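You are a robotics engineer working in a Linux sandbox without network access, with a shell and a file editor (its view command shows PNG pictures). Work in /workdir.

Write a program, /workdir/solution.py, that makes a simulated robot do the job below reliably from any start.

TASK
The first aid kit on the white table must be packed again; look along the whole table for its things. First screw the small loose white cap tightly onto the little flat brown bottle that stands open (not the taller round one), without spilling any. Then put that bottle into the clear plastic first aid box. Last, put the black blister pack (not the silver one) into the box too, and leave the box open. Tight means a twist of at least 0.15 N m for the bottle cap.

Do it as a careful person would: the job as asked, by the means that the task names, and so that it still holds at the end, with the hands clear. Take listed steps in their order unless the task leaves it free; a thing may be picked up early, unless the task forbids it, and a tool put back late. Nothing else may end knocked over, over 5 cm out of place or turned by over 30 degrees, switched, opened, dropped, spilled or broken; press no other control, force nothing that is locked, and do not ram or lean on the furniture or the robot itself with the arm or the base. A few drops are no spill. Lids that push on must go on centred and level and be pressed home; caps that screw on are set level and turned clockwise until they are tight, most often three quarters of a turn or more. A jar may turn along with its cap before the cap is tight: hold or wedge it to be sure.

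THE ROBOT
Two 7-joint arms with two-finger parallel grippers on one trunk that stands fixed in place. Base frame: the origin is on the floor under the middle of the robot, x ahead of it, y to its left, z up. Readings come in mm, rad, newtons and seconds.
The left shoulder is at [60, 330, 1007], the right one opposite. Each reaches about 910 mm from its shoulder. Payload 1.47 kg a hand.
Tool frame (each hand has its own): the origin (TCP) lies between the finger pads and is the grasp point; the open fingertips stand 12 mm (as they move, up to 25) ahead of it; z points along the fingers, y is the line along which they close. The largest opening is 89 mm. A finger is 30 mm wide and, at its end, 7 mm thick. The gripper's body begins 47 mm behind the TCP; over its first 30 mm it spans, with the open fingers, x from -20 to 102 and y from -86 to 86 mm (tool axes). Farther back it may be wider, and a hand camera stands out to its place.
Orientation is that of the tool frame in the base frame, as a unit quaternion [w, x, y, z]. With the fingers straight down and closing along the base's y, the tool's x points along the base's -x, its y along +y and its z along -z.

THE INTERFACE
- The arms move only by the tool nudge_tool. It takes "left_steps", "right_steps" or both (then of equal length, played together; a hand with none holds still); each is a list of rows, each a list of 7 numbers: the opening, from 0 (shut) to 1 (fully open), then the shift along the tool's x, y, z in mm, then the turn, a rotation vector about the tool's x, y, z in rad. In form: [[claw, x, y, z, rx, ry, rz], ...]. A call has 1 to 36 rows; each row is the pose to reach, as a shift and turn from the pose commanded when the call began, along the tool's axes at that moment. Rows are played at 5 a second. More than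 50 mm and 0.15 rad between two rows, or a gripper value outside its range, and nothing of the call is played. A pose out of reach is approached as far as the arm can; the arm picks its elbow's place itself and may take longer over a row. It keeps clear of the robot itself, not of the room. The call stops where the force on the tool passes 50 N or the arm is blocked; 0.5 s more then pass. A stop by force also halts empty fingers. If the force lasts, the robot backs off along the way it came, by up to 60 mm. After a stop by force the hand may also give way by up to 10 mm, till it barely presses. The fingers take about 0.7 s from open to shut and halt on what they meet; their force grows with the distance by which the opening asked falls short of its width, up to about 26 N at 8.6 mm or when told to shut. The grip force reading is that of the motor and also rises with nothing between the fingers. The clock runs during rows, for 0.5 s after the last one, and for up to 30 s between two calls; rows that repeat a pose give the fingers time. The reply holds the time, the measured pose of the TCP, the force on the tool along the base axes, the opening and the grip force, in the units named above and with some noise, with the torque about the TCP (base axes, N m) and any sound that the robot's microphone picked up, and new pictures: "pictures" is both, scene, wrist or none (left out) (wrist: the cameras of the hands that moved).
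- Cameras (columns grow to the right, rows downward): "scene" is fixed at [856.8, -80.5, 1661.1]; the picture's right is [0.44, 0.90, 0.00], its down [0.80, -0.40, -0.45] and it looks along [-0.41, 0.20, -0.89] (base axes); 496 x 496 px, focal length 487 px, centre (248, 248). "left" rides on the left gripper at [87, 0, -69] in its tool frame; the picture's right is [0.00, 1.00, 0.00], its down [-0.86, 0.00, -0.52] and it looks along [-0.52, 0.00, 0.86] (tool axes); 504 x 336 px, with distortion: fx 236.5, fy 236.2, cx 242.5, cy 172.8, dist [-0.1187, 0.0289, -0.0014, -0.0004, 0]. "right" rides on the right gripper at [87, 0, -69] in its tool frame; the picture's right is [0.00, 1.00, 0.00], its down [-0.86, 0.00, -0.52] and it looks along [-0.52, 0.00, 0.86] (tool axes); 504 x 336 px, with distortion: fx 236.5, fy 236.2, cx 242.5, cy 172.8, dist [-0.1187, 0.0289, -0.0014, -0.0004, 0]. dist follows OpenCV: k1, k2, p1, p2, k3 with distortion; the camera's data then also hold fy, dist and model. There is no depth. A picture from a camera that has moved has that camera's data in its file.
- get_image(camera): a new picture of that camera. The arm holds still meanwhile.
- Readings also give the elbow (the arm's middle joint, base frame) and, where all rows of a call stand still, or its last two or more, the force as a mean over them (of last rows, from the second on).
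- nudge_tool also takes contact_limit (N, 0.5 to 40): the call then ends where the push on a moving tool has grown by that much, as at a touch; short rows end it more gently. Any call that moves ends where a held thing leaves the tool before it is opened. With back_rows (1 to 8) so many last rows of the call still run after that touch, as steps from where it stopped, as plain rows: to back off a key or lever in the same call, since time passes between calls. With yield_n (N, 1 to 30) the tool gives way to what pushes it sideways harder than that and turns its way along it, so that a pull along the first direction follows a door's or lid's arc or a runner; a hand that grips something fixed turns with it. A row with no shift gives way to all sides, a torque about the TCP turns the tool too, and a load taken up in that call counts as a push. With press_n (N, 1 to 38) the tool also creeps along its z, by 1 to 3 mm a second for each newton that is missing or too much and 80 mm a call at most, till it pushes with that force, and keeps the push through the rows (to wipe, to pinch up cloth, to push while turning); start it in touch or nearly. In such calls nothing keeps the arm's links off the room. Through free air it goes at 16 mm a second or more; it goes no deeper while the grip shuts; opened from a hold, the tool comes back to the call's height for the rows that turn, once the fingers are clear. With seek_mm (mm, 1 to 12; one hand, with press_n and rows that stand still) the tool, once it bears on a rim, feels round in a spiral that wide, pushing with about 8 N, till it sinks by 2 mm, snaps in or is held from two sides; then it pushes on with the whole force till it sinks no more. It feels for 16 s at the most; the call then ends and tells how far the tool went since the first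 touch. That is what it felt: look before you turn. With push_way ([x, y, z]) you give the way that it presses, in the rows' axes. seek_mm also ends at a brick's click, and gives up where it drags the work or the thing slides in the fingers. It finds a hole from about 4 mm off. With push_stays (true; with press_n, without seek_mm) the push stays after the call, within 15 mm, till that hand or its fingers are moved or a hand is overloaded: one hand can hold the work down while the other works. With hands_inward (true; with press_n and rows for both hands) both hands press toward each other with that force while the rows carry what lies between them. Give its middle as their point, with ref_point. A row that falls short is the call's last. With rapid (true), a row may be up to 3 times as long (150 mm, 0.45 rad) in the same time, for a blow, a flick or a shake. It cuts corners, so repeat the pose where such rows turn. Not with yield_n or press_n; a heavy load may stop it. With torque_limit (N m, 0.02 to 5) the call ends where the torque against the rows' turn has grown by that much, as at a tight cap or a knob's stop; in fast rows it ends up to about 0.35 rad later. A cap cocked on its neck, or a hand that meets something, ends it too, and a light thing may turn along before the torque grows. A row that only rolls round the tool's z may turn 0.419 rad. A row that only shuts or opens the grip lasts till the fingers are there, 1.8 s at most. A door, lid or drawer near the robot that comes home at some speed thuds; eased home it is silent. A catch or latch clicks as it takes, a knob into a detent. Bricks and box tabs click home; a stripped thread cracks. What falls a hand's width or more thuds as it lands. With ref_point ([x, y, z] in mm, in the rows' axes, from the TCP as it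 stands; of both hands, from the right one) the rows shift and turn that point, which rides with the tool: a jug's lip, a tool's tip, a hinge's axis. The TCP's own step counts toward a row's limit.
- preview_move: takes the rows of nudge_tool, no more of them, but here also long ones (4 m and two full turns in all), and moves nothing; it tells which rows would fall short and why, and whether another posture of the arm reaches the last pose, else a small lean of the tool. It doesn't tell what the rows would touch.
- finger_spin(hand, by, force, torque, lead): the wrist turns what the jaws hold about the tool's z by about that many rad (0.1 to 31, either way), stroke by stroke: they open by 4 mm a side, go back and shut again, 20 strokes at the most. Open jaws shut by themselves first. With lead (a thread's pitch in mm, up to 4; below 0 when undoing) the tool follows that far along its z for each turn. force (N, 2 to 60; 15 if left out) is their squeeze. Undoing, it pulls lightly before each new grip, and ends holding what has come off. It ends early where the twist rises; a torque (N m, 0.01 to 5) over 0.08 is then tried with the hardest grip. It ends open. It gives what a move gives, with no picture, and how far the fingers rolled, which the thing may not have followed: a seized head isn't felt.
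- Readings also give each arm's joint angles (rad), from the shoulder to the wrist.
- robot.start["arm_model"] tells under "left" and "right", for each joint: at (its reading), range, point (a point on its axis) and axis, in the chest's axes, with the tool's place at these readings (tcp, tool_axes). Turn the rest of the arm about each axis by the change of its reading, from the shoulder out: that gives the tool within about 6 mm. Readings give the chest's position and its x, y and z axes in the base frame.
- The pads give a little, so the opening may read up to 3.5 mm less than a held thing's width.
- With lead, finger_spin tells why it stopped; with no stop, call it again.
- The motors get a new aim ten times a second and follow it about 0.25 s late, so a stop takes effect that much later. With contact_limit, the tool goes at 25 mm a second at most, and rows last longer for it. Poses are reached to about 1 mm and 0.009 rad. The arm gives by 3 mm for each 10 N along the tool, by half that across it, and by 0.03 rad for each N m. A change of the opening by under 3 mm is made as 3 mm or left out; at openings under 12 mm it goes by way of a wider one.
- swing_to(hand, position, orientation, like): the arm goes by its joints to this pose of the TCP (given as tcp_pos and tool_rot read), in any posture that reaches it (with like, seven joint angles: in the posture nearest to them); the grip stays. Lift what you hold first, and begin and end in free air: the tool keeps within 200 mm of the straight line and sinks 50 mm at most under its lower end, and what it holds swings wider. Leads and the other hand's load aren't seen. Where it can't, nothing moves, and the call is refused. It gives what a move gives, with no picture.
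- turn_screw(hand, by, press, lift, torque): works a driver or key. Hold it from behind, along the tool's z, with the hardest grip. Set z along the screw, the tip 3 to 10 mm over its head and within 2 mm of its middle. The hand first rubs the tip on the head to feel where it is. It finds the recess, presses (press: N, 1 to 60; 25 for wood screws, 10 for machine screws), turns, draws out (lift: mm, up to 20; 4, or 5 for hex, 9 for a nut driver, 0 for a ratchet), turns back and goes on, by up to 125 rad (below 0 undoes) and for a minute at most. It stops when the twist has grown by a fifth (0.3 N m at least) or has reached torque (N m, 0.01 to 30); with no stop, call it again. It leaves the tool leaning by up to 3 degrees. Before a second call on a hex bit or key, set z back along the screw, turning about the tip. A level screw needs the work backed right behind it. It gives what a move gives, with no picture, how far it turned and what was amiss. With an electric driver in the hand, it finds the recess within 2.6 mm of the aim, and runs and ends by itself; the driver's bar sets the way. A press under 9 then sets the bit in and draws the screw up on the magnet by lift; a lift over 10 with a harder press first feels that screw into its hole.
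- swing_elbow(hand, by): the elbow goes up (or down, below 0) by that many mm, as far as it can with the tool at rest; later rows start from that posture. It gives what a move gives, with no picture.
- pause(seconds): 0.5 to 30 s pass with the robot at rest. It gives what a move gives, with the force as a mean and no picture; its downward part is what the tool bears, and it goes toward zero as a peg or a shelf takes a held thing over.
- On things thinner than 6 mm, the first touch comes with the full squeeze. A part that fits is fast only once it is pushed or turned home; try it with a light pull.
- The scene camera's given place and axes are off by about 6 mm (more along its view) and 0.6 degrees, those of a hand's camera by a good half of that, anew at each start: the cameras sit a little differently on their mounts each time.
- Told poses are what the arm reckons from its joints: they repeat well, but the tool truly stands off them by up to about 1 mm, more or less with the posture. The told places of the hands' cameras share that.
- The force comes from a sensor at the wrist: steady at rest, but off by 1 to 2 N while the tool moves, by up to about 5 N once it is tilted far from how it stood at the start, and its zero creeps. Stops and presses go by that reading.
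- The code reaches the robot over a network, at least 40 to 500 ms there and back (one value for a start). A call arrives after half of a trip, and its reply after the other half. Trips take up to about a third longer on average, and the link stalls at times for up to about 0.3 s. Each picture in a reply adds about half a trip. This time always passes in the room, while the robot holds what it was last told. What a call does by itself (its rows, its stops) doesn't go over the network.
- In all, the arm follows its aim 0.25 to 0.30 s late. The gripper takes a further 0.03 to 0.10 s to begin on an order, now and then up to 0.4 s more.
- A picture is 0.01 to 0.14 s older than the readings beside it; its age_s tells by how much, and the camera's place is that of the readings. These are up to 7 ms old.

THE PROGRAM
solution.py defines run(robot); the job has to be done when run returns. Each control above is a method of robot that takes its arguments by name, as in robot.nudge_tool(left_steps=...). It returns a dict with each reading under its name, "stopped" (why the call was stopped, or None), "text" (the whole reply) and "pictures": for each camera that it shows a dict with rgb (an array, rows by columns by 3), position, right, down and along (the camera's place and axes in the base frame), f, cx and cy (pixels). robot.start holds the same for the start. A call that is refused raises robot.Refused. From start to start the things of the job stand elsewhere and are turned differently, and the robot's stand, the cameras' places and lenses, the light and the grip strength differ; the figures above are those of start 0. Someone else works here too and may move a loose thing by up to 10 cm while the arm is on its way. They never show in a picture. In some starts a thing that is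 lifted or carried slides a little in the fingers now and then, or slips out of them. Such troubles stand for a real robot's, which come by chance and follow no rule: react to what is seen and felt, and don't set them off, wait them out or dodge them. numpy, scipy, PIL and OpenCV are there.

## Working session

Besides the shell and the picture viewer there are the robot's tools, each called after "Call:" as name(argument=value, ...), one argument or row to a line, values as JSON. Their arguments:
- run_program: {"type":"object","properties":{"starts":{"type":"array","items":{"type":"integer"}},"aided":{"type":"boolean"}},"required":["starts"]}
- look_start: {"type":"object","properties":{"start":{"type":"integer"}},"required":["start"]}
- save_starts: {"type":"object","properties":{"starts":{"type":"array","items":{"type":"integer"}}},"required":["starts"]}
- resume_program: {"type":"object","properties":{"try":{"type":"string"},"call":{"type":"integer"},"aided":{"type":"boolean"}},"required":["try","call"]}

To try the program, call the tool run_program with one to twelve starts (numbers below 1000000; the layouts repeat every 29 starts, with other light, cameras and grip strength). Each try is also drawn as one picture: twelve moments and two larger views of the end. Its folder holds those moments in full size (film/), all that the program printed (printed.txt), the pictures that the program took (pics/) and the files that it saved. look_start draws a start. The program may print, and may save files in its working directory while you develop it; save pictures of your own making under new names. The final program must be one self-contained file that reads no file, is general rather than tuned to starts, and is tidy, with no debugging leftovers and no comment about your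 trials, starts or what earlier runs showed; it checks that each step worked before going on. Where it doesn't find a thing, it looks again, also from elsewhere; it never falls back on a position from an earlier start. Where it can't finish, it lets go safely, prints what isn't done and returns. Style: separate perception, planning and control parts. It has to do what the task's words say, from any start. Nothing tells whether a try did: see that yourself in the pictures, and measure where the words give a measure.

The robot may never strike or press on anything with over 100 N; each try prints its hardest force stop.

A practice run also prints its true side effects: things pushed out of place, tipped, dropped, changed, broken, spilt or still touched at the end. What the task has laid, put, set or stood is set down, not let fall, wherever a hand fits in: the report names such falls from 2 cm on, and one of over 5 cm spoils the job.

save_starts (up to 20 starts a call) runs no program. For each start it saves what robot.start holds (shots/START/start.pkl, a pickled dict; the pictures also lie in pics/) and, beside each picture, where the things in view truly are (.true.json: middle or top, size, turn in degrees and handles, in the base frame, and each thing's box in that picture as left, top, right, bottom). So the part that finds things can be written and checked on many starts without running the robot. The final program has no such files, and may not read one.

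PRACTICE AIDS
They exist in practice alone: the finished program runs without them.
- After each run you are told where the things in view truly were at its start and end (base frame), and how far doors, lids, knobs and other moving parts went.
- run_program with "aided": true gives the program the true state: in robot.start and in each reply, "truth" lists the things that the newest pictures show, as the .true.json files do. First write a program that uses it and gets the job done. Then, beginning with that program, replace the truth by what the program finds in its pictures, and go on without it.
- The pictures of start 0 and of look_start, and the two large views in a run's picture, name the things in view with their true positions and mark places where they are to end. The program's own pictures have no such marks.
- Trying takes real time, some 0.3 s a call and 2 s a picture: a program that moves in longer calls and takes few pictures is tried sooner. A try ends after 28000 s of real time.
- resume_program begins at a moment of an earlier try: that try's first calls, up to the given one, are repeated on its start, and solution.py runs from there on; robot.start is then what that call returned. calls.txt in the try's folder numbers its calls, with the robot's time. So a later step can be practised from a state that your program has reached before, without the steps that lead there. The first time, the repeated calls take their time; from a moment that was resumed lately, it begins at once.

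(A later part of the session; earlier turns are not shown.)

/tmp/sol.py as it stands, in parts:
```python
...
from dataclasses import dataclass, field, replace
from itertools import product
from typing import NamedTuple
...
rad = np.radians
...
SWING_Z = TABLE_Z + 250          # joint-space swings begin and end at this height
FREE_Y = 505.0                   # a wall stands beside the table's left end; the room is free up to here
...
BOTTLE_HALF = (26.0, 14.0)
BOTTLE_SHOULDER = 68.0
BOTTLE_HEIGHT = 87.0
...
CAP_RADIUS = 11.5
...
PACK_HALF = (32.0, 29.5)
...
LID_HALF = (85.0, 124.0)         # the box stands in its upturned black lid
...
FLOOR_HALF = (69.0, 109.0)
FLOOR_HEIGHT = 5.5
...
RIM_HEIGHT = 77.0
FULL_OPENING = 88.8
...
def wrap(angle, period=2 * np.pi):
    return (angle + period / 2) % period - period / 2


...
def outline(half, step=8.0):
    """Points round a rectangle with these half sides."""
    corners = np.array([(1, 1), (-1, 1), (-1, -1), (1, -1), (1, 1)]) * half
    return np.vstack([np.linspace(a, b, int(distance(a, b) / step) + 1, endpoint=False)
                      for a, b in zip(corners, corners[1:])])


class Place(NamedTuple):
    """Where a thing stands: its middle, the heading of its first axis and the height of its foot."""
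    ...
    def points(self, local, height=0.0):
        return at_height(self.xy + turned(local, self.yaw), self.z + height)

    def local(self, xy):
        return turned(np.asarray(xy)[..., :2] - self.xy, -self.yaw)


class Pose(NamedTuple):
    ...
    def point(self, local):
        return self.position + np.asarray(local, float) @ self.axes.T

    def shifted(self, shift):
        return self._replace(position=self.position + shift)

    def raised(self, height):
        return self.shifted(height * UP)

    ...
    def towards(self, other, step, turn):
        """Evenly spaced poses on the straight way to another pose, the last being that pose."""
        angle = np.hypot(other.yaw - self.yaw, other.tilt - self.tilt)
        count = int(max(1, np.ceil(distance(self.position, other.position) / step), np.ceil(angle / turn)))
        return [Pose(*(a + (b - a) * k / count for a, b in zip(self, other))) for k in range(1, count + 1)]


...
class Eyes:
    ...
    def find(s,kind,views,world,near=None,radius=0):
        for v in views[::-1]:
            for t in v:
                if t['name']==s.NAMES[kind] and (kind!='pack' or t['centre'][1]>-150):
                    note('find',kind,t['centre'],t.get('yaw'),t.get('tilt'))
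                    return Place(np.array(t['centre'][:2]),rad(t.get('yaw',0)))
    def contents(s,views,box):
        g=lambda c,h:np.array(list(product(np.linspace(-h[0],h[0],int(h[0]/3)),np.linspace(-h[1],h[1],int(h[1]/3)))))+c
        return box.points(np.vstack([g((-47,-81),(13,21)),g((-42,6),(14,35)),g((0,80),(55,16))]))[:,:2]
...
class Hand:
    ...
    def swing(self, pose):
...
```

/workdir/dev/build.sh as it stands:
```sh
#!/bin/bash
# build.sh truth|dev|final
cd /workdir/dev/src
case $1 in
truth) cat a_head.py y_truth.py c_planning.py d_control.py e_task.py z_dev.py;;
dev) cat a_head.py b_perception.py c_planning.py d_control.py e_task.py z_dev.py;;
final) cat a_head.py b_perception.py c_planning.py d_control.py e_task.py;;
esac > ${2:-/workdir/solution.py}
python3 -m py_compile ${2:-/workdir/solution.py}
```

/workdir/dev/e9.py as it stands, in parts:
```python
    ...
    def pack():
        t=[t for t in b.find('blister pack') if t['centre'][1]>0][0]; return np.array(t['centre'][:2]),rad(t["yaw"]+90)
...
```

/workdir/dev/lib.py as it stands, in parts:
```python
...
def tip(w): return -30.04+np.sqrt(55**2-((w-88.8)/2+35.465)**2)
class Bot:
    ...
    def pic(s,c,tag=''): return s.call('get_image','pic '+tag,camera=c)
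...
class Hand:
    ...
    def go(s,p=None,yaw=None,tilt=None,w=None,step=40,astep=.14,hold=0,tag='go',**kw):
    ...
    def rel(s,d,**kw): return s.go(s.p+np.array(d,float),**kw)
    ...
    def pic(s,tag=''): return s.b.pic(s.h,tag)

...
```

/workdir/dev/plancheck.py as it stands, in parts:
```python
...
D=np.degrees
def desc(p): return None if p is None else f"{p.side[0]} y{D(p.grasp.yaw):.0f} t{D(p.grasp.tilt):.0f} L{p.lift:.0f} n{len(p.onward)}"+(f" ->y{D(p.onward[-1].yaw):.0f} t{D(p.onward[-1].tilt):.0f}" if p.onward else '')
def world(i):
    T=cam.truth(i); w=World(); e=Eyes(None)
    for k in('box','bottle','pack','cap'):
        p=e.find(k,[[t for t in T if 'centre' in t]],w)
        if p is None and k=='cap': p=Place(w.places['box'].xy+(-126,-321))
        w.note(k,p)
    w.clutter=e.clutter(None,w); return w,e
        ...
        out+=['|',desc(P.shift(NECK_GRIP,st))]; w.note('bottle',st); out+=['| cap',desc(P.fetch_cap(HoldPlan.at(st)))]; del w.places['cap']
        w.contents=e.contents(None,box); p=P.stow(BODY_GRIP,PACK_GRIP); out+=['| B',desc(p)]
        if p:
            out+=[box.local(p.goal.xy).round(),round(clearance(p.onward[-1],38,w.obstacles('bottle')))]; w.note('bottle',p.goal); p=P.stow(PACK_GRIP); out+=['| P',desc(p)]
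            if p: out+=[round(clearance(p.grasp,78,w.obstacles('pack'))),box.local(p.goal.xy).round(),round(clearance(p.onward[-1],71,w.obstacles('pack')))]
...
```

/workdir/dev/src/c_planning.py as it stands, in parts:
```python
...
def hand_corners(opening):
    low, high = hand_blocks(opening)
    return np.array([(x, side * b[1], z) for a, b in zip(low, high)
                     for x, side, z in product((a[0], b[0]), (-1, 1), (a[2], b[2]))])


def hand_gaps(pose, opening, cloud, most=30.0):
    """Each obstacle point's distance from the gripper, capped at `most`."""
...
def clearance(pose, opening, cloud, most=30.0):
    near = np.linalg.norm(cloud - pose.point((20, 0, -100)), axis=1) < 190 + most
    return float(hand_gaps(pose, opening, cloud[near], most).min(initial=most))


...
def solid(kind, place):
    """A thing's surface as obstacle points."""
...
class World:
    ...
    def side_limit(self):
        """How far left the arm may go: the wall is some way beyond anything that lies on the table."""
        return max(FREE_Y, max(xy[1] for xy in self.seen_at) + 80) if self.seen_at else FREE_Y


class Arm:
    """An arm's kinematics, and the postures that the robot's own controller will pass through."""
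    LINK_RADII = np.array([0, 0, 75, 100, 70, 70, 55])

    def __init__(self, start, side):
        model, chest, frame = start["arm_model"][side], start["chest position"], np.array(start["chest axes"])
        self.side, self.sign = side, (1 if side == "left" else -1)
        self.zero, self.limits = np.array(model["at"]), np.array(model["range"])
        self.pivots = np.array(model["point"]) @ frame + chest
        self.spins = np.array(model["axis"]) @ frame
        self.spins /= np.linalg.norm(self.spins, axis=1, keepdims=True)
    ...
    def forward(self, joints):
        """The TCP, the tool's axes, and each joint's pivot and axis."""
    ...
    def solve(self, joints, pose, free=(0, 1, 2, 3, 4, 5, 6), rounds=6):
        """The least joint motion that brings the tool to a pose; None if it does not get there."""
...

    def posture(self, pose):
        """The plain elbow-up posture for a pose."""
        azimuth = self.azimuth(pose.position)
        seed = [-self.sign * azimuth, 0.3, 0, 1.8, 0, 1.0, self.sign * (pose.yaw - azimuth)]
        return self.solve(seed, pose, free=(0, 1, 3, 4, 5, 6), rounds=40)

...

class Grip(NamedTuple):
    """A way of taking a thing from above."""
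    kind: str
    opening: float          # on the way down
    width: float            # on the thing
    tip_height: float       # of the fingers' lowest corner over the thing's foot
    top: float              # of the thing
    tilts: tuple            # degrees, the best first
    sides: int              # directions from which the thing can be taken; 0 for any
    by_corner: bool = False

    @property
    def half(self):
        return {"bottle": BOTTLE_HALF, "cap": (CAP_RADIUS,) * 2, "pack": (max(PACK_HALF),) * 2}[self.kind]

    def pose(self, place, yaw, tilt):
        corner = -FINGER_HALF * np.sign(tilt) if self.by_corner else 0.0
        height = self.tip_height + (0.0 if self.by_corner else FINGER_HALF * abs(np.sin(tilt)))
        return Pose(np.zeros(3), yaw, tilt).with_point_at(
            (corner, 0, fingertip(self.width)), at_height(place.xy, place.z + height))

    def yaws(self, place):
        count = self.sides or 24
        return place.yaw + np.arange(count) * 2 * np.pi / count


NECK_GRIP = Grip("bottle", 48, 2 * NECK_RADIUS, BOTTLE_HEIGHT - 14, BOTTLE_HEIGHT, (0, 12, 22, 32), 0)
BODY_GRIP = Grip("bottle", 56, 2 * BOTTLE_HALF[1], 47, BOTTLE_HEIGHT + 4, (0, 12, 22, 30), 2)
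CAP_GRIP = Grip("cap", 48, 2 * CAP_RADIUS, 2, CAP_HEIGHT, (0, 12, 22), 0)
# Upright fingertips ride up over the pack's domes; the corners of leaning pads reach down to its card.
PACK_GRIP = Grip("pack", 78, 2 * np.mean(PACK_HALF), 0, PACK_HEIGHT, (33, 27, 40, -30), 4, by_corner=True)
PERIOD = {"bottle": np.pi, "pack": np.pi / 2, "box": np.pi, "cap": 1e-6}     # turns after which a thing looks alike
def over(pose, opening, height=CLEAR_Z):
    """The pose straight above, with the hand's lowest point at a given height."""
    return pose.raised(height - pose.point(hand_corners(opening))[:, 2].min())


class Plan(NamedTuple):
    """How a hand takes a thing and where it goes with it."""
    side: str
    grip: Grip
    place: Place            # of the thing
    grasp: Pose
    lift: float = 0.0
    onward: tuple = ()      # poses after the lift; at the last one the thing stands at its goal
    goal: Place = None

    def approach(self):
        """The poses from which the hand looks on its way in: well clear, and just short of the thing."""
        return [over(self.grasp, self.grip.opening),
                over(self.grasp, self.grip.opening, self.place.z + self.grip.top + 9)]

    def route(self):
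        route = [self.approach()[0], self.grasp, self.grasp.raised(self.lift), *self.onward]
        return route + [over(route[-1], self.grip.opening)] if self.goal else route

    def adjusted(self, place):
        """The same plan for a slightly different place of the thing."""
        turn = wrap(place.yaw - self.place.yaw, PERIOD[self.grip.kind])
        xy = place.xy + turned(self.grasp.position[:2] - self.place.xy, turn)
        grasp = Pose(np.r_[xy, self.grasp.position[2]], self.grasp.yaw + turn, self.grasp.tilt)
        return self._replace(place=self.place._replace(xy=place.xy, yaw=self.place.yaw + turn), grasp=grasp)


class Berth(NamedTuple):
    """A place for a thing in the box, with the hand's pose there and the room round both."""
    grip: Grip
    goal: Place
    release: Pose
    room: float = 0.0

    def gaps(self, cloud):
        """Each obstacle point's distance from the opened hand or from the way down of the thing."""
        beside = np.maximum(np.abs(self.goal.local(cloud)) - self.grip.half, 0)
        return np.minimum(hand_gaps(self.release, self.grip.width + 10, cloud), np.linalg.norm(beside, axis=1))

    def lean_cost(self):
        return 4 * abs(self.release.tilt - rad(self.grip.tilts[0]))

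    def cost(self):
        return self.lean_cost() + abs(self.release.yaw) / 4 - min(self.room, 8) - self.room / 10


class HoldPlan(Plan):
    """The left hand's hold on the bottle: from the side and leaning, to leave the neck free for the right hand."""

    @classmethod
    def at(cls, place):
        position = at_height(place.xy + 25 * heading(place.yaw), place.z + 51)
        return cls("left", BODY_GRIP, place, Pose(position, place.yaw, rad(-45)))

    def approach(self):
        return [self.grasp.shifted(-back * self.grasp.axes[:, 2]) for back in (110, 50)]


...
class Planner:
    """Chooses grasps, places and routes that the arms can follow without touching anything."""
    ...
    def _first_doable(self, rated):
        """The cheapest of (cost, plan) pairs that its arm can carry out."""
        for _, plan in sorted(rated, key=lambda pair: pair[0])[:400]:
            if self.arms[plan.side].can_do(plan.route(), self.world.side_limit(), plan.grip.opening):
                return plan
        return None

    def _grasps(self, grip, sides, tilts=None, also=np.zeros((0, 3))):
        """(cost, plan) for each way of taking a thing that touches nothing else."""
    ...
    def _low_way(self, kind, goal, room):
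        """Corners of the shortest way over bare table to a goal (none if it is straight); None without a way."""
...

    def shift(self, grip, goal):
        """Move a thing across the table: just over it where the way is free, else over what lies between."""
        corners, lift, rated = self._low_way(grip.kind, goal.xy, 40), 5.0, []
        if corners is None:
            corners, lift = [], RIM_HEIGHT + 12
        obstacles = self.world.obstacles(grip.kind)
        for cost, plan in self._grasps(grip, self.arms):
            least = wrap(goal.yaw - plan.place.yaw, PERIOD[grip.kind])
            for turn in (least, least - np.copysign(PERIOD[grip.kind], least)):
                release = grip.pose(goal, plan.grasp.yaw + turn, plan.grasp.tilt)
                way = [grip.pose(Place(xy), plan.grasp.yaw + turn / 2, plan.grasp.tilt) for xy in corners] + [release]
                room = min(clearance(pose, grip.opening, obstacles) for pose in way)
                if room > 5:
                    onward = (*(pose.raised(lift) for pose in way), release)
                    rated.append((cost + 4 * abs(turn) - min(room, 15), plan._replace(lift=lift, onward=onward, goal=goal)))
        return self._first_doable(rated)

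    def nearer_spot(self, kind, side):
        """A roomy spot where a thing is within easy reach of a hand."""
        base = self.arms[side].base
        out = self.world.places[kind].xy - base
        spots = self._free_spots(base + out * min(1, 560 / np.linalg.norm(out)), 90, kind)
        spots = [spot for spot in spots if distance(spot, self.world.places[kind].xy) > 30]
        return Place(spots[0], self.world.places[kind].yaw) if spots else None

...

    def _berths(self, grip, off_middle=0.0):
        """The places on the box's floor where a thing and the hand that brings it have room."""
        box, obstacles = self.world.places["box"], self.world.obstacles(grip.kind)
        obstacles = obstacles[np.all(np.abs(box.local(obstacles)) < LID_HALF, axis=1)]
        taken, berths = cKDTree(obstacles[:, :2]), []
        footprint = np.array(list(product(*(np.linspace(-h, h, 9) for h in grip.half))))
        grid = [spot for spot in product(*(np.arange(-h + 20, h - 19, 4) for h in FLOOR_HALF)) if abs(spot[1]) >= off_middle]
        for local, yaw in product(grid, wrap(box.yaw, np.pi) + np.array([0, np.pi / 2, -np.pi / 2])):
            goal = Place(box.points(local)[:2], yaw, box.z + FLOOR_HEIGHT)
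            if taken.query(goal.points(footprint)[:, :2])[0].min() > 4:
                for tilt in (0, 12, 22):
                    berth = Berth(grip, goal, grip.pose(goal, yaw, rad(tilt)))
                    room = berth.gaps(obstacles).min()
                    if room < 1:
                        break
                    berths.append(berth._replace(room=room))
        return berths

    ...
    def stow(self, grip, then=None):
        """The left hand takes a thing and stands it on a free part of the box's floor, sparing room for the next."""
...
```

```bash
cd /workdir/dev; python3 - <<'E'
p='src/c_planning.py'; s=open(p).read()
# ---- arm: elbow swivel
a=s.index('    def posture(self'); b=s.index('class Grip(')
s=s[:a]+'''    def posture(self, pose, swivel=0.0):
        """The elbow-up posture for a pose, with the upper arm rolled by `swivel`."""
        azimuth = self.azimuth(pose.position)
        joints = np.array([-self.sign * azimuth, 0.3, 0, 1.8, 0, 1.0, self.sign * (pose.yaw - azimuth)])
        for roll in np.linspace(0, swivel, 5 if swivel else 1):
            joints[2] = roll
            joints = self.solve(joints, pose._replace(tilt=0.0) if swivel else pose, WITHOUT_ROLL, rounds=40)
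            if joints is None:
                return None
        for step in pose._replace(tilt=0.0).towards(pose, 40, 0.2) if swivel else ():
            joints = None if joints is None else self.solve(joints, step, WITHOUT_ROLL, rounds=20)
        return joints

    def at_ease(self, joints, side_limit):
        """Away from the joints' stops, from a straight elbow or wrist (where the elbow swings out) and the wall."""
        if joints is None or np.any(joints < self.limits[:, 0] + 0.12) or np.any(joints > self.limits[:, 1] - 0.12):
            return False
        reach_left = (self.forward(joints)[2][:, 1] + self.LINK_RADII).max()
        return joints[3] > 0.66 and joints[5] > 0.27 and reach_left < side_limit

    def follow(self, joints, route, side_limit):
        """The posture after going through a route's poses in straight lines; None if it is awkward anywhere."""
        for start, end in zip(route, route[1:]):
            for pose in start.towards(end, 40, 0.2):
                joints = self.solve(joints, pose)
                if not self.at_ease(joints, side_limit):
                    return None
        return joints

    def entry(self, pose):
        """The pose high up and well within reach from which the hand comes down to a pose."""
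        out = pose.position[:2] - self.base
        xy = self.base + out * np.clip(np.linalg.norm(out), 440, 580) / np.linalg.norm(out)
        return pose._replace(position=np.array([xy[0], min(xy[1], FREE_Y - 200), SWING_Z]))

    def can_do(self, route, side_limit, opening=FULL_OPENING, swivel=0.0):
        """Whether the arm can swing to a route's entry and then follow the route."""
        route = [self.entry(route[0])] + route
        corners = hand_corners(opening)
        if any(pose.point(corners)[:, 1].max() > side_limit for pose in route):
            return False
        joints = self.posture(route[0], swivel)
        return self.at_ease(joints, side_limit) and self.follow(joints, route, side_limit) is not None


'''+s[b:]
s=s.replace('''class Arm:
    """An arm's kinematics, and the postures that the robot's own controller will pass through."""
''','''WITHOUT_ROLL = (0, 1, 3, 4, 5, 6)        # the joints other than the upper arm's roll


class Arm:
    """An arm's kinematics, and the postures that the robot's own controller will pass through."""
''')
s=s.replace('''    goal: Place = None

    def approach''','''    goal: Place = None
    swivel: float = 0.0     # roll of the upper arm

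    def approach''')
s=s.replace('''        for _, plan in sorted(rated, key=lambda pair: pair[0])[:400]:
            if self.arms[plan.side].can_do(plan.route(), self.world.side_limit(), plan.grip.opening):
''','''        rated = [(cost + 20 * abs(swivel), plan._replace(swivel=swivel))
                 for cost, plan in rated for swivel in (0.0, 0.6, -0.6, 1.0, -1.0)]
        for _, plan in sorted(rated, key=lambda pair: pair[0])[:300]:
            if self.arms[plan.side].can_do(plan.route(), self.world.side_limit(), plan.grip.opening, plan.swivel):
''')
s=s.replace('''BODY_GRIP = Grip("bottle", 56, 2 * BOTTLE_HALF[1], 47, BOTTLE_HEIGHT + 4, (0, 12, 22, 30), 2)
''','''TOP_GRIP = Grip("bottle", 48, 2 * CAP_RADIUS, BOTTLE_HEIGHT - 14, BOTTLE_HEIGHT + 4, (0, 12, 22), 0)
BODY_GRIP = Grip("bottle", 56, 2 * BOTTLE_HALF[1], 42, BOTTLE_HEIGHT + 4, (0, 12, 22, 30), 2)
''')
s=s.replace('''
    @property
    def half(self):
        return {"bottle": BOTTLE_HALF, "cap": (CAP_RADIUS,) * 2, "pack": (max(PACK_HALF),) * 2}[self.kind]
''','')
a=s.index('class Berth('); b=s.index('class HoldPlan')
s=s[:a]+'''class Berth(NamedTuple):
    """A place for the pack in the box, with the hand's pose there and the room round both."""
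    goal: Place
    release: Pose
    room: float = 0.0

    def gaps(self, cloud):
        """Each obstacle point's distance from the opened hand or from the pack's way down."""
        beside = np.maximum(np.abs(self.goal.local(cloud)) - max(PACK_HALF), 0)
        return np.minimum(hand_gaps(self.release, PACK_GRIP.width + 10, cloud), np.linalg.norm(beside, axis=1))

    def merit(self, room):
        """Room counts up to a point; a hand that leans as it did on taking the pack lays it down flat."""
        return np.minimum(room, 8) + room / 10 + 5 * self.release.tilt


'''+s[b:]
a=s.index('    def shift(self'); b=s.index('    def nearer_spot')
s=s[:a]+'''    def _carrying(self, grasps, goal, lift, corners=()):
        """The grasps extended to (cost, plan) pairs that set the thing down, as it stood, at a goal."""
        rated, obstacles = [], self.world.obstacles(grasps[0][1].grip.kind) if grasps else None
        for cost, plan in grasps:
            grip, period = plan.grip, PERIOD[plan.grip.kind]
            least = wrap(goal.yaw - plan.place.yaw, period)
            for turn in (least, least - np.copysign(period, least)):
                release = grip.pose(goal, plan.grasp.yaw + turn, plan.grasp.tilt)
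                way = [grip.pose(Place(xy), plan.grasp.yaw + turn / 2, plan.grasp.tilt) for xy in corners] + [release]
                room = min(clearance(pose, grip.width + 10, obstacles) for pose in way)
                if room > 5:
                    onward = (*(pose.raised(lift) for pose in way), release)
                    rated.append((cost + 4 * abs(turn) - min(room, 15), plan._replace(lift=lift, onward=onward, goal=goal)))
        return rated

    def shift(self, grip, goal):
        """Move a thing across the table: just over it where the way is free, else over what lies between."""
        corners = self._low_way(grip.kind, goal.xy, 40)
        lift = RIM_HEIGHT + 12 if corners is None else 5.0
        return self._first_doable(self._carrying(self._grasps(grip, self.arms), goal, lift, corners or ()))

'''+s[b:]
a=s.index('    def _berths')
s=s[:a]+'''    def _floor_places(self, half, obstacles):
        """(room, place) for each place on the box's floor where a thing fits, square with the walls."""
        box, taken = self.world.places["box"], cKDTree(obstacles[:, :2])
        footprint = np.array(list(product(*(np.linspace(-h, h, 9) for h in half))))
        spots = box.points(list(product(*(np.arange(-h + 20, h - 19, 3) for h in FLOOR_HALF))))[:, :2]
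        places = [Place(xy, wrap(box.yaw, np.pi) + turn, box.z + FLOOR_HEIGHT)
                  for xy in spots for turn in (0, np.pi / 2, -np.pi / 2)]
        rooms = [taken.query(place.points(footprint)[:, :2])[0].min() for place in places]
        return [(room, place) for room, place in zip(rooms, places) if room > 4]

    def _in_box(self, *ignored):
        obstacles = self.world.obstacles(*ignored)
        return obstacles[np.all(np.abs(self.world.places["box"].local(obstacles)) < LID_HALF, axis=1)]

    def _berths(self):
        """The pack's berths, the best first."""
        obstacles, berths = self._in_box("pack"), []
        for _, goal in self._floor_places((max(PACK_HALF),) * 2, obstacles):
            for tilt in (0, 12, 22, 28):
                berth = Berth(goal, PACK_GRIP.pose(goal, goal.yaw, rad(tilt)))
                room = berth.gaps(obstacles).min()
                if room < 1:
                    break
                berths.append(berth._replace(room=room))
        return sorted(berths, key=lambda berth: -berth.merit(berth.room))

    def stow_bottle(self):
        """The left hand stands the bottle on the box's floor, where it leaves the most room for the pack."""
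        rooms, goals = zip((0.0, self.world.places["box"]), *self._floor_places(BOTTLE_HALF, self._in_box("bottle")))
        clouds = np.array([goal.points(outline(BOTTLE_HALF), BOTTLE_SHOULDER) for goal in goals])
        spared = np.zeros(len(goals))
        for berth in self._berths():
            unsure = np.flatnonzero(spared < berth.merit(berth.room))
            gaps = berth.gaps(clouds[unsure].reshape(-1, 3)).reshape(len(unsure), clouds.shape[1]).min(axis=1)
            spared[unsure] = np.maximum(spared[unsure], berth.merit(np.minimum(gaps, berth.room)))
        grasps = self._grasps(TOP_GRIP, ["left"])
        for index in np.argsort(-np.minimum(spared - 2, rooms) - spared / 10)[:12]:
            plan = self._first_doable(self._carrying(grasps, goals[index], RIM_HEIGHT + 12)) if rooms[index] else None
            if plan:
                return plan
        return None

    def stow_pack(self):
        """The left hand takes the pack, carries it over the rim and the bottle, and lays it on the box's floor."""
        grip, lift = PACK_GRIP, FLOOR_HEIGHT + TOP_GRIP.top + 24
        arm, limit = self.arms["left"], self.world.side_limit()
        grasps = self._grasps(grip, ["left"])
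        reachable = (berth for berth in self._berths()
                     if arm.can_do([over(berth.release, grip.opening), berth.release], limit, grip.opening))
        for goal, release, _ in islice(reachable, 4):
            rated = []
            for cost, plan in grasps:       # The hand stands up before it turns, to keep the wrist off the wall.
                upright = grip.pose(plan.place, plan.grasp.yaw, 0.0).raised(lift)
                inboard = upright.shifted([0, min(0, FREE_Y - 150 - upright.position[1]), 0])
                onward = (inboard, inboard._replace(yaw=release.yaw), release.raised(lift - FLOOR_HEIGHT), release)
                rated.append((cost + 2 * abs(plan.grasp.yaw - release.yaw), plan._replace(lift=lift, onward=onward, goal=goal)))
            plan = self._first_doable(rated)
            if plan:
                return plan
        return None

'''
open(p,'w').write(s)
p='src/a_head.py'; s=open(p).read(); s=s.replace('import product','import islice, product'); open(p,'w').write(s)
p='plancheck.py'; s=open(p).read(); s=s.replace('P.stow(BODY_GRIP,PACK_GRIP)','P.stow_bottle()').replace('P.stow(PACK_GRIP)','P.stow_pack()').replace(" L{p.lift:.0f} n{len(p.onward)}","{' S'+str(p.swivel) if p.swivel else ''}").replace('],38,','],33,'); open(p,'w').write(s)
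E
cat > pc.sh <<'E'
cd /workdir/dev; ./build.sh truth /tmp/sol.py; export OMP_NUM_THREADS=1 OPENBLAS_NUM_THREADS=1; (python3 plancheck.py $(seq 0 14) > /tmp/a.txt &  python3 plancheck.py $(seq 15 28) >/tmp/b.txt; wait); cat /tmp/a.txt /tmp/b.txt | sed 's/| cap r/|/; s/->y-20 t0//'
E
chmod +x pc.sh; ./pc.sh
```

```text
0 [736. 211.] W [570.  -5.] | r y32 t0 ->y75 t0 | y-15 t0  | B l y15 t12 ->y-14 t12 [ 44. -74.] 13 | P None 11.7s
1 [686. 261.] W [525.  40.] | l y-32 t0 ->y30 t0 | y-15 t0  | B l y30 t0 ->y1 t0 [ 44. -74.] 12 | P l y43 t33 S0.6 ->y1 t12 23 [ 8. 10.] 2 11.4s
2 [736. 211.] W [555. -20.] | l y-13 t0 ->y0 t0 | y-15 t0  | B l y15 t12 ->y-14 t12 [ 44. -74.] 13 | P l y56 t27 ->y1 t22 7 [11.  7.] 2 11.3s
3 [736. 211.] W [555. -20.] | r y29 t0 ->y90 t0 | y-15 t0  | B l y15 t12 ->y-14 t12 [ 44. -74.] 13 | P l y82 t27 ->y1 t22 18 [11.  7.] 2 11.8s
4 [636. 211.] W [585. -35.] | r y30 t12 ->y45 t12 | y-45 t0  | B l y30 t0 ->y1 t0 [ 44. -74.] 12 | P l y88 t33 ->y1 t12 19 [11.  7.] 3 11.6s
5 [686. 211.] W [540.  -5.] | l y-11 t0 ->y-45 t0 | y-30 t0  | B l y30 t0 ->y1 t0 [ 44. -74.] 12 | P l y30 t33 ->y1 t12 30 [11.  7.] 3 11.7s
6 [736. 211.] W [570.  -5.] | r y22 t0 ->y90 t0 | y-15 t0  | B l y15 t12 ->y-14 t12 [ 44. -74.] 13 | P None 12.2s
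7 [686. 211.] W [555.  -5.] | r y8 t0 ->y75 t0 | y-45 t0  | B l y30 t0 ->y1 t0 [ 44. -74.] 12 | P l y-36 t33 ->y1 t12 30 [11.  7.] 3 12.1s
8 [786. 211.] W [600. -20.] | l y-23 t0 ->y45 t0 | y-15 t0  | B l y-0 t22 ->y-29 t22 [ 44. -74.] 15 | P l y118 t27 ->y1 t22 9 [11.  7.] 2 11.7s
9 [536. 211.] W [495. -35.] | r y17 t0 ->y-30 t0 | y-45 t0  | B l y30 t0 ->y1 t0 [ 44. -71.] 14 | P None 11.7s
10 [786. 261.] W [570.  -5.] | l y-27 t0 ->y30 t0 | y-15 t0  | B l y0 t22 ->y-29 t22 [ 44. -74.] 15 | P l y113 t27 ->y1 t22 9 [11. 10.] 2 12.4s
11 [736. 211.] W [555. -20.] | l y-18 t0 ->y30 t0 | y-15 t0  | B l y15 t12 ->y-14 t12 [ 44. -74.] 13 | P l y27 t33 S0.6 ->y1 t22 26 [11.  7.] 2 12.0s
12 [636. 211.] W [585. -35.] | l y2 t0 ->y30 t0 | y-45 t0  | B l y30 t0 ->y1 t0 [ 44. -74.] 12 | P l y61 t33 ->y1 t12 30 [11.  7.] 3 11.7s
13 [736. 211.] W [570.  -5.] | r y31 t0 ->y120 t0 | y-15 t0  | B l y15 t12 ->y-14 t12 [ 44. -74.] 13 | P l y-64 t33 ->y1 t22 24 [11.  7.] 2 12.3s
14 [786. 211.] W [615.  -5.] | r y9 t0 ->y60 t0 | y-15 t0  | B l y0 t22 ->y-29 t22 [ 44. -74.] 15 | P l y62 t33 ->y1 t22 30 [11.  7.] 2 11.8s
15 [736. 211.] W [570.  -5.] | l y-7 t0 ->y-15 t0 | y-15 t0  | B l y15 t12 ->y-14 t12 [ 44. -74.] 13 | P l y67 t33 ->y1 t22 30 [11.  7.] 2 11.4s
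16 [786. 211.] W [615.  -5.] | l y1 t12 ->y-0 t12 | y-15 t0  | B l y0 t22 ->y-29 t22 [ 44. -74.] 15 | P None 11.5s
17 [786. 211.] W [600.  10.] | l y-11 t0 ->y75 t0 | y-15 t0  | B l y0 t22 ->y-29 t22 [ 44. -74.] 15 | P l y-43 t33 ->y1 t22 30 [11.  7.] 2 11.5s
18 [686. 211.] W [555.  -5.] | l y-22 t0 ->y60 t0 | y-45 t0  | B l y30 t0 ->y1 t0 [ 44. -74.] 12 | P l y119 t33 ->y1 t12 28 [11.  7.] 3 11.3s
19 [736. 211.] W [570.  -5.] | r y9 t0 ->y-15 t0 | y-15 t0  | B l y15 t12 ->y-14 t12 [ 44. -74.] 13 | P l y-81 t27 ->y1 t22 16 [11.  7.] 2 11.6s
20 [736. 261.] W [570.  40.] | l y-11 t0 ->y-0 t0 | y-15 t0  | B l y15 t12 ->y-14 t12 [ 44. -74.] 13 | P None 11.8s
21 [736. 211.] W [570.  -5.] | r y30 t22 ->y90 t22 | y-15 t0  | B l y15 t12 ->y-14 t12 [ 44. -74.] 13 | P l y-42 t33 ->y1 t22 21 [11.  7.] 2 11.4s
22 [686. 211.] W [555.  -5.] | l y-26 t0 ->y-105 t0 | y-45 t0  | B l y30 t0 ->y1 t0 [ 44. -74.] 12 | P l y124 t33 ->y1 t12 13 [11.  7.] 3 11.6s
23 [736. 211.] W [585.  -5.] | r y20 t0 ->y30 t0 | y-30 t0  | B l y15 t12 ->y-14 t12 [ 44. -74.] 13 | P None 11.2s
24 [736. 261.] W [570.  40.] | l y-36 t0 ->y-120 t0 | y-15 t0  | B l y15 t12 ->y-14 t12 [ 44. -74.] 13 | P l y88 t33 ->y1 t22 10 [11. 10.] 2 11.5s
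25 [736. 211.] W [555. -20.] | l y-16 t0 ->y-75 t0 | y-15 t0  | B l y15 t12 ->y-14 t12 [ 44. -74.] 13 | P None 12.1s
26 [686. 211.] W [555.  -5.] | l y-11 t0 ->y-75 t0 | y-45 t0  | B l y30 t0 ->y1 t0 [ 44. -74.] 12 | P l y52 t33 ->y1 t12 30 [11.  7.] 3 11.8s
27 [736. 211.] W [555. -20.] | l y-21 t0 ->y-60 t0 | y-15 t0  | B l y15 t12 ->y-14 t12 [ 44. -74.] 13 | P None 12.4s
28 [686. 211.] W [555.  -5.] | r y10 t0 ->y-75 t0 | y-45 t0  | B l y30 t0 ->y1 t0 [ 44. -74.] 12 | P None 12.0s
```

```bash
cd /workdir/dev; export OMP_NUM_THREADS=1; cat > t.py <<'E'
from plancheck import *
for i in (0,6,9,16,20,23,25,27,28):
    S=cam.start(i); arms={s:Arm(S,s) for s in('left','right')}; w,e=world(i); P=Planner(arms,w); box=w.places['box']; w.contents=e.contents(None,box); del w.places['cap']; del w.places['bottle']
    pk=w.places['pack']; print(i,box.xy,'pack',pk.xy,box.local(pk.xy).round(),round(D(pk.yaw)),'limit',w.side_limit())
    A=arms['left']
    for yaw in PACK_GRIP.yaws(pk):
        yaw=wrap(yaw); o=[]
        for t in (22,27,33,40,-25):
            g=PACK_GRIP.pose(pk,yaw,rad(t)); pl=Plan('left',PACK_GRIP,pk,g,120)
            o.append(f"t{t} c{clearance(g,78,w.obstacles('pack')):.0f} "+''.join('x' if A.can_do(pl.route(),w.side_limit(),78,sw) else '.' for sw in (-1,-.6,0,.6,1)))
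        print('   ',round(D(yaw)),' | '.join(o))
E
python3 t.py
```

```text
0 [736. 211.] pack [592. 322.] [-142.  113.] -7 limit 505.0
    -7 t22 c30 ..... | t27 c30 ..... | t33 c30 ..... | t40 c30 ..... | t-25 c0 xxxx.
    83 t22 c0 xxxx. | t27 c0 xxxxx | t33 c0 xxxxx | t40 c0 xxxxx | t-25 c0 xxx..
    173 t22 c2 xx... | t27 c0 xx... | t33 c0 xx... | t40 c0 ..... | t-25 c30 .....
    -97 t22 c0 xxx.. | t27 c0 xxx.. | t33 c0 ..... | t40 c1 ..... | t-25 c0 xxxx.
6 [736. 211.] pack [591. 240.] [-144.   32.] 69 limit 505.0
    69 t22 c0 xxxxx | t27 c0 xxxxx | t33 c0 xxxxx | t40 c0 xxxxx | t-25 c0 xxxx.
    159 t22 c1 xx... | t27 c0 xx... | t33 c0 ..... | t40 c0 ..... | t-25 c19 .....
    -111 t22 c0 xxxx. | t27 c0 xxxx. | t33 c0 xxx.. | t40 c0 xxx.. | t-25 c0 xxxxx
    -21 t22 c17 ..... | t27 c19 ..... | t33 c22 ..... | t40 c25 ..... | t-25 c0 xxxxx
9 [536. 211.] pack [363. 403.] [-170.  195.] 61 limit 505.0
    61 t22 c30 ..x.. | t27 c30 ..x.. | t33 c30 ..x.. | t40 c30 ..xx. | t-25 c30 .....
    151 t22 c30 .xxx. | t27 c24 .xxx. | t33 c11 xxx.. | t40 c0 xxx.. | t-25 c30 .....
    -119 t22 c30 ..... | t27 c30 ..... | t33 c30 ..... | t40 c30 ..... | t-25 c30 ..x..
    -29 t22 c30 ..... | t27 c30 ..... | t33 c30 ..... | t40 c30 ..... | t-25 c0 .xxx.
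16 [786. 211.] pack [623. 302.] [-161.   94.] 176 limit 505.0
    176 t22 c2 x.... | t27 c0 ..... | t33 c0 ..... | t40 c0 ..... | t-25 c30 .....
    -94 t22 c0 xxx.. | t27 c0 xxx.. | t33 c0 xxx.. | t40 c0 ..... | t-25 c0 xxxxx
    -4 t22 c30 ..... | t27 c30 ..... | t33 c30 ..... | t40 c30 ..... | t-25 c0 xxxx.
    86 t22 c0 xxxx. | t27 c0 xxxxx | t33 c0 xxxxx | t40 c0 xxxxx | t-25 c0 xxx..
20 [736. 261.] pack [625. 451.] [-108.  192.] -67 limit 531.0
    -67 t22 c30 ..... | t27 c30 ..... | t33 c30 ..... | t40 c30 ..... | t-25 c0 xxxx.
    23 t22 c1 ..... | t27 c5 ..... | t33 c11 ..... | t40 c16 ..... | t-25 c1 .....
    113 t22 c1 ..... | t27 c0 xxxx. | t33 c0 xxxx. | t40 c0 xxxx. | t-25 c30 .....
    -157 t22 c1 ..... | t27 c1 ..... | t33 c3 ..... | t40 c6 ..... | t-25 c3 .....
23 [736. 211.] pack [761. 398.] [ 28. 187.] -116 limit 505.0
    -116 t22 c18 ..... | t27 c19 ..... | t33 c22 ..... | t40 c25 ..... | t-25 c0 xxxx.
    -26 t22 c0 ..... | t27 c1 ..... | t33 c2 ..... | t40 c6 ..... | t-25 c0 .....
    64 t22 c1 xxxx. | t27 c0 xxxx. | t33 c0 xxxx. | t40 c0 xxxxx | t-25 c19 .....
    154 t22 c0 ..... | t27 c0 ..... | t33 c0 ..... | t40 c0 ..... | t-25 c1 .....
25 [736. 211.] pack [620. 396.] [-113.  187.] 124 limit 505.0
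    124 t22 c1 xxxx. | t27 c0 xxxx. | t33 c0 xxxx. | t40 c0 xxxx. | t-25 c30 .....
    -146 t22 c3 ..... | t27 c5 ..... | t33 c8 ..... | t40 c13 ..... | t-25 c0 ...x.
    -56 t22 c30 ..... | t27 c30 ..... | t33 c30 ..... | t40 c30 ..... | t-25 c0 xxxx.
    34 t22 c0 ...x. | t27 c0 ...x. | t33 c3 ...x. | t40 c10 ...x. | t-25 c4 .....
27 [736. 211.] pack [582. 300.] [-152.   92.] 178 limit 505.0
    178 t22 c1 x.... | t27 c0 x.... | t33 c0 x.... | t40 c0 ..... | t-25 c30 .....
    -92 t22 c0 xxx.. | t27 c0 xxx.. | t33 c0 xxx.. | t40 c0 ..... | t-25 c0 xxxxx
    -2 t22 c30 ..... | t27 c30 ..... | t33 c30 ..... | t40 c30 ..... | t-25 c0 xxxx.
    88 t22 c0 xxxxx | t27 c0 xxxxx | t33 c0 xxxxx | t40 c0 xxxxx | t-25 c0 xxx..
28 [686. 211.] pack [603. 391.] [-80. 181.] -141 limit 505.0
    -141 t22 c2 ..... | t27 c5 ..... | t33 c8 ..... | t40 c13 ..... | t-25 c0 ...x.
    -51 t22 c16 ..... | t27 c18 ..... | t33 c21 ..... | t40 c25 ..... | t-25 c0 xxxx.
    39 t22 c0 ...x. | t27 c0 ...x. | t33 c0 ...x. | t40 c0 ..xx. | t-25 c4 .....
    129 t22 c1 xxxx. | t27 c0 xxxx. | t33 c0 xxxx. | t40 c0 xxxx. | t-25 c17 .....
```

```bash
cd /workdir/dev; cat mk.sh; cat > e12.py <<'E'
def run(robot):
    b=Bot(robot); L,R=b.L,b.R
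    L.swing([620,280,1000],0,0); L.pic()
    def pk():
        t=[t for t in b.find('blister pack') if t['centre'][1]>0][0]; print('   pack',t['centre'],t['yaw'],t['tilt']); return np.array(t['centre'][:2])
    p=pk()
    L.swing([620,300,980],rad(90),0)
    L.go([*p,880],rad(90),0,w=20,hold=3); L.pic(); p=pk()
    L.go([*p,734+tip(20)+6],step=20,hold=1)
    L.go([*p,734+tip(20)-4],step=1,contact_limit=2.5); pk()
    L.go(hold=3,press_n=4); pk()
    L.go([p[0]-100,p[1],L.p[2]],step=6,press_n=4); L.pic(); pk()
    L.go([p[0]-190,p[1]-30,L.p[2]],rad(60),step=6,astep=.04,press_n=4); L.pic(); pk()
    L.go([p[0]-190,p[1]-30,L.p[2]],rad(10),step=6,astep=.08,press_n=4); L.pic(); pk()
    L.rel([0,0,60]); L.pic(); pk()
E
./mk.sh e12
```

```text
#!/bin/bash
cat /workdir/dev/lib.py /workdir/dev/$1.py > /workdir/solution.py
```

Call:
run_program(
  starts=[23],
  aided=true,
)

```text
start 23: the program ran to its end; ended at 27 s after 16 calls; force stops 0; side effects: none; picture: runs/020_start23/film.png
truly, at the start (base frame, mm): antiseptic bottle middle [671.0, -183.0, 773.0], turned 110.0 degrees; first aid box middle [736.0, 211.0, 770.0], turned 1.0 degrees; blister pack middle [761.0, 398.0, 732.0], turned -116.0 degrees; bottle cap middle [610.0, -110.0, 737.0], turned 0.0 degrees; surgical tape roll middle [689.0, 130.0, 757.0], turned 90.0 degrees; gauze bandage middle [694.0, 217.0, 751.0]; contents list middle [585.0, -345.0, 731.0], its own corners [[538.0, -422.0, 730.0], [643.0, -415.0, 730.0], [632.0, -268.0, 730.0], [528.0, -275.0, 731.0]], 100% lying open; cotton wool roll middle [737.0, 288.0, 753.0]; first aid lid middle [736.0, 210.0, 736.0], turned -179.0 degrees
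truly, at the end (base frame, mm): antiseptic bottle middle [671.0, -183.0, 773.0], turned 110.0 degrees; first aid box middle [736.0, 211.0, 770.0], turned 1.0 degrees; blister pack middle [578.0, 356.0, 732.0], turned -163.0 degrees; cotton wool roll middle [737.0, 288.0, 753.0]; gauze bandage middle [694.0, 217.0, 751.0]; first aid lid middle [736.0, 210.0, 736.0], turned -179.0 degrees; surgical tape roll middle [689.0, 130.0, 757.0], turned 90.0 degrees; wipe sachet middle [844.0, 307.0, 732.0]; burn gel sachet middle [898.0, 280.0, 732.0]; plaster strip middle [868.0, 172.0, 731.0], its own corners [[825.0, 106.0, 731.0], [911.0, 106.0, 731.0], [911.0, 238.0, 731.0], [825.0, 238.0, 730.0]], 100% lying open; bottle cap middle [610.0, -110.0, 737.0], turned 0.0 degrees; crepe bandage middle [780.0, 48.0, 750.0]; clear plastic bag middle [893.0, 168.0, 732.0]; gauze swab middle [893.0, 136.0, 732.0], its own corners [[868.0, 93.0, 734.0], [936.0, 112.0, 731.0], [917.0, 179.0, 732.0], [850.0, 160.0, 732.0]], 100% lying open; contents list middle [585.0, -345.0, 731.0], its own corners [[538.0, -422.0, 730.0], [643.0, -415.0, 730.0], [632.0, -268.0, 730.0], [528.0, -275.0, 731.0]], 100% lying open
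l swing 3.9 [620.4, 280.4, 1000.3] 0 0 F [0.3, -0.1, 0.2] Tz 0.01 w 88.8 q [0.1, 0.3, -0.0, 1.6, 0.0, 1.3, 0.1] ely 317 
   pack [761.0, 398.0, 732.0] -116.0 0
l swing 6.7 [619.7, 300.4, 979.9] 90 0 F [0.1, 0.2, 0.4] Tz 0.01 w 88.8 q [0.1, 0.3, -0.0, 1.6, 0.0, 1.2, 1.6] ely 322 
l go 8.9 [761.2, 397.8, 879.8] 90 -0 F [0.1, 0.2, 0.0] Tz 0.01 w 19.6 q [-0.1, 1.0, -0.0, 0.7, 0.0, 1.4, 1.5] ely 354 
   pack [761.0, 398.0, 732.0] -116.0 0
l go 10.9 [760.7, 397.8, 765.4] 90 -0 F [0.0, 0.1, 0.0] Tz 0.0 w 19.6 q [-0.1, 1.1, -0.1, 0.9, 0.1, 1.1, 1.5] ely 353 
l go 13.2 [761.0, 397.9, 759.4] 90 -0 F [0.2, -0.1, 0.1] Tz 0.01 w 19.6 q [-0.1, 1.1, -0.1, 0.9, 0.1, 1.1, 1.5] ely 353 stopped in row 9 (left hand): the force on the tool changed by as much as was asked; the c
   pack [761.0, 398.0, 732.0] -116.0 0
l go 14.6 [762.1, 397.9, 759.1] 90 -0 F [-0.8, -0.5, 5.0] Tz 0.02 w 20.0 q [-0.1, 1.1, -0.1, 0.9, 0.1, 1.1, 1.4] ely 353 
   pack [762.0, 398.0, 732.0] -116.0 0
l go 18.6 [661.3, 397.7, 759.0] 90 -0 F [1.2, -0.1, 3.5] Tz 0.01 w 20.0 q [-0.1, 0.7, -0.1, 1.6, 0.1, 0.8, 1.4] ely 347 
   pack [670.0, 398.0, 732.0] -117.0 0
l go 22.6 [570.5, 367.8, 759.1] 60 -0 F [1.1, 0.7, 4.0] Tz 0.03 w 19.6 q [-0.1, 0.5, 0.0, 2.1, -0.0, 0.6, 1.0] ely 347 
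   pack [585.0, 361.0, 732.0] -145.0 0
l go 25.7 [569.8, 367.9, 759.2] 10 -0 F [-0.1, 0.1, 3.5] Tz 0.01 w 19.6 q [-0.3, 0.5, 0.2, 2.1, -0.2, 0.6, 0.2] ely 367 
   pack [578.0, 356.0, 732.0] -163.0 0
l go 26.9 [570.0, 368.0, 818.2] 10 -0 F [0.4, 0.1, 0.3] Tz 0.01 w 19.6 q [-0.3, 0.3, 0.2, 2.1, -0.1, 0.7, 0.2] ely 360 
   pack [578.0, 356.0, 732.0] -163.0 0
```

```bash
cd /workdir/dev; export OMP_NUM_THREADS=1; cat > t.py <<'E'
from plancheck import *
i=0; S=cam.start(i); arms={s:Arm(S,s) for s in('left','right')}; w,e=world(i); P=Planner(arms,w); box=w.places['box']; w.contents=e.contents(None,box); del w.places['cap']; del w.places['bottle']; del w.places['pack']
t=time.time(); B=P._floor_places(BOTTLE_HALF,P._in_box()); print(time.time()-t); K=P._berths(); print(len(B),len(K),time.time()-t)
B=[b for b in B if box.local(b[1].xy)[1]<-60]
d=lambda b:f"{box.local(b.goal.xy).round()} y{D(b.release.yaw):.0f} t{D(b.release.tilt):.0f} r{b.room:.1f}"
for tl in (0,12,22,28):
    k=sorted([b for b in K if abs(D(b.release.tilt)-tl)<1],key=lambda b:-b.room); print(tl,len(k),[d(b) for b in k[:3]])
    for yw in (0,90):
        BB=[b for b in B if abs(D(b[1].yaw)-yw)<5]
        clouds=np.array([solid('bottle',b[1]) for b in BB]); R=np.array([b[0] for b in BB]); best=(0,)
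        for o in k:
            if o.room<best[0]: break
            g=np.minimum(np.minimum(o.gaps(clouds.reshape(-1,3)).reshape(len(BB),-1).min(1),o.room),R); j=g.argmax()
            if g[j]>best[0]: best=(round(g[j],1),d(o),box.local(BB[j][1].xy).round(),R[j].round(1))
        print('   ',yw,best)
E
python3 t.py; python3 - <<'E'
import glob
print(sorted(glob.glob('/workdir/runs/020_start23/pics/*.png')))
E
```

```text
0.2928202152252197
2159 477 1.2028863430023193
0 135 ['[ 20. -11.] y1 t0 r16.0', '[ 20. -14.] y1 t0 r16.0', '[ 20. -17.] y1 t0 r15.8']
    0 (np.float64(2.6), '[20.  4.] y1 t0 r4.5', array([ -1., -89.]), np.float64(6.0))
    90 (np.float64(4.5), '[32. -8.] y1 t0 r5.0', array([-16., -71.]), np.float64(4.5))
12 135 ['[ 20. -11.] y1 t12 r16.0', '[ 20. -14.] y1 t12 r16.0', '[ 20. -17.] y1 t12 r15.7']
    0 (np.float64(3.3), '[17.  7.] y1 t12 r3.3', array([ -4., -89.]), np.float64(4.1))
    90 (np.float64(4.5), '[32. -8.] y1 t12 r5.0', array([-16., -71.]), np.float64(4.5))
22 120 ['[ 20. -14.] y1 t22 r16.0', '[ 20. -17.] y1 t22 r15.5', '[ 20. -11.] y1 t22 r15.3']
    0 (np.float64(4.6), '[11.  1.] y1 t22 r7.0', array([ 38., -89.]), np.float64(5.0))
    90 (np.float64(3.3), '[11.  4.] y1 t22 r4.3', array([ 47., -77.]), np.float64(6.0))
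28 87 ['[ 26. -17.] y1 t28 r11.0', '[ 26. -14.] y1 t28 r11.0', '[ 26. -11.] y1 t28 r11.0']
    0 (np.float64(4.7), '[17.  1.] y1 t28 r4.7', array([ 38., -89.]), np.float64(5.0))
    90 (np.float64(3.3), '[17.  4.] y1 t28 r3.8', array([ 47., -77.]), np.float64(6.0))
['/workdir/runs/020_start23/pics/000_left.png', '/workdir/runs/020_start23/pics/000_right.png', '/workdir/runs/020_start23/pics/000_scene.png', '/workdir/runs/020_start23/pics/002_left.png', '/workdir/runs/020_start23/pics/006_left.png', '/workdir/runs/020_start23/pics/013_left.png', '/workdir/runs/020_start23/pics/015_left.png', '/workdir/runs/020_start23/pics/018_left.png', '/workdir/runs/020_start23/pics/020_left.png']
```

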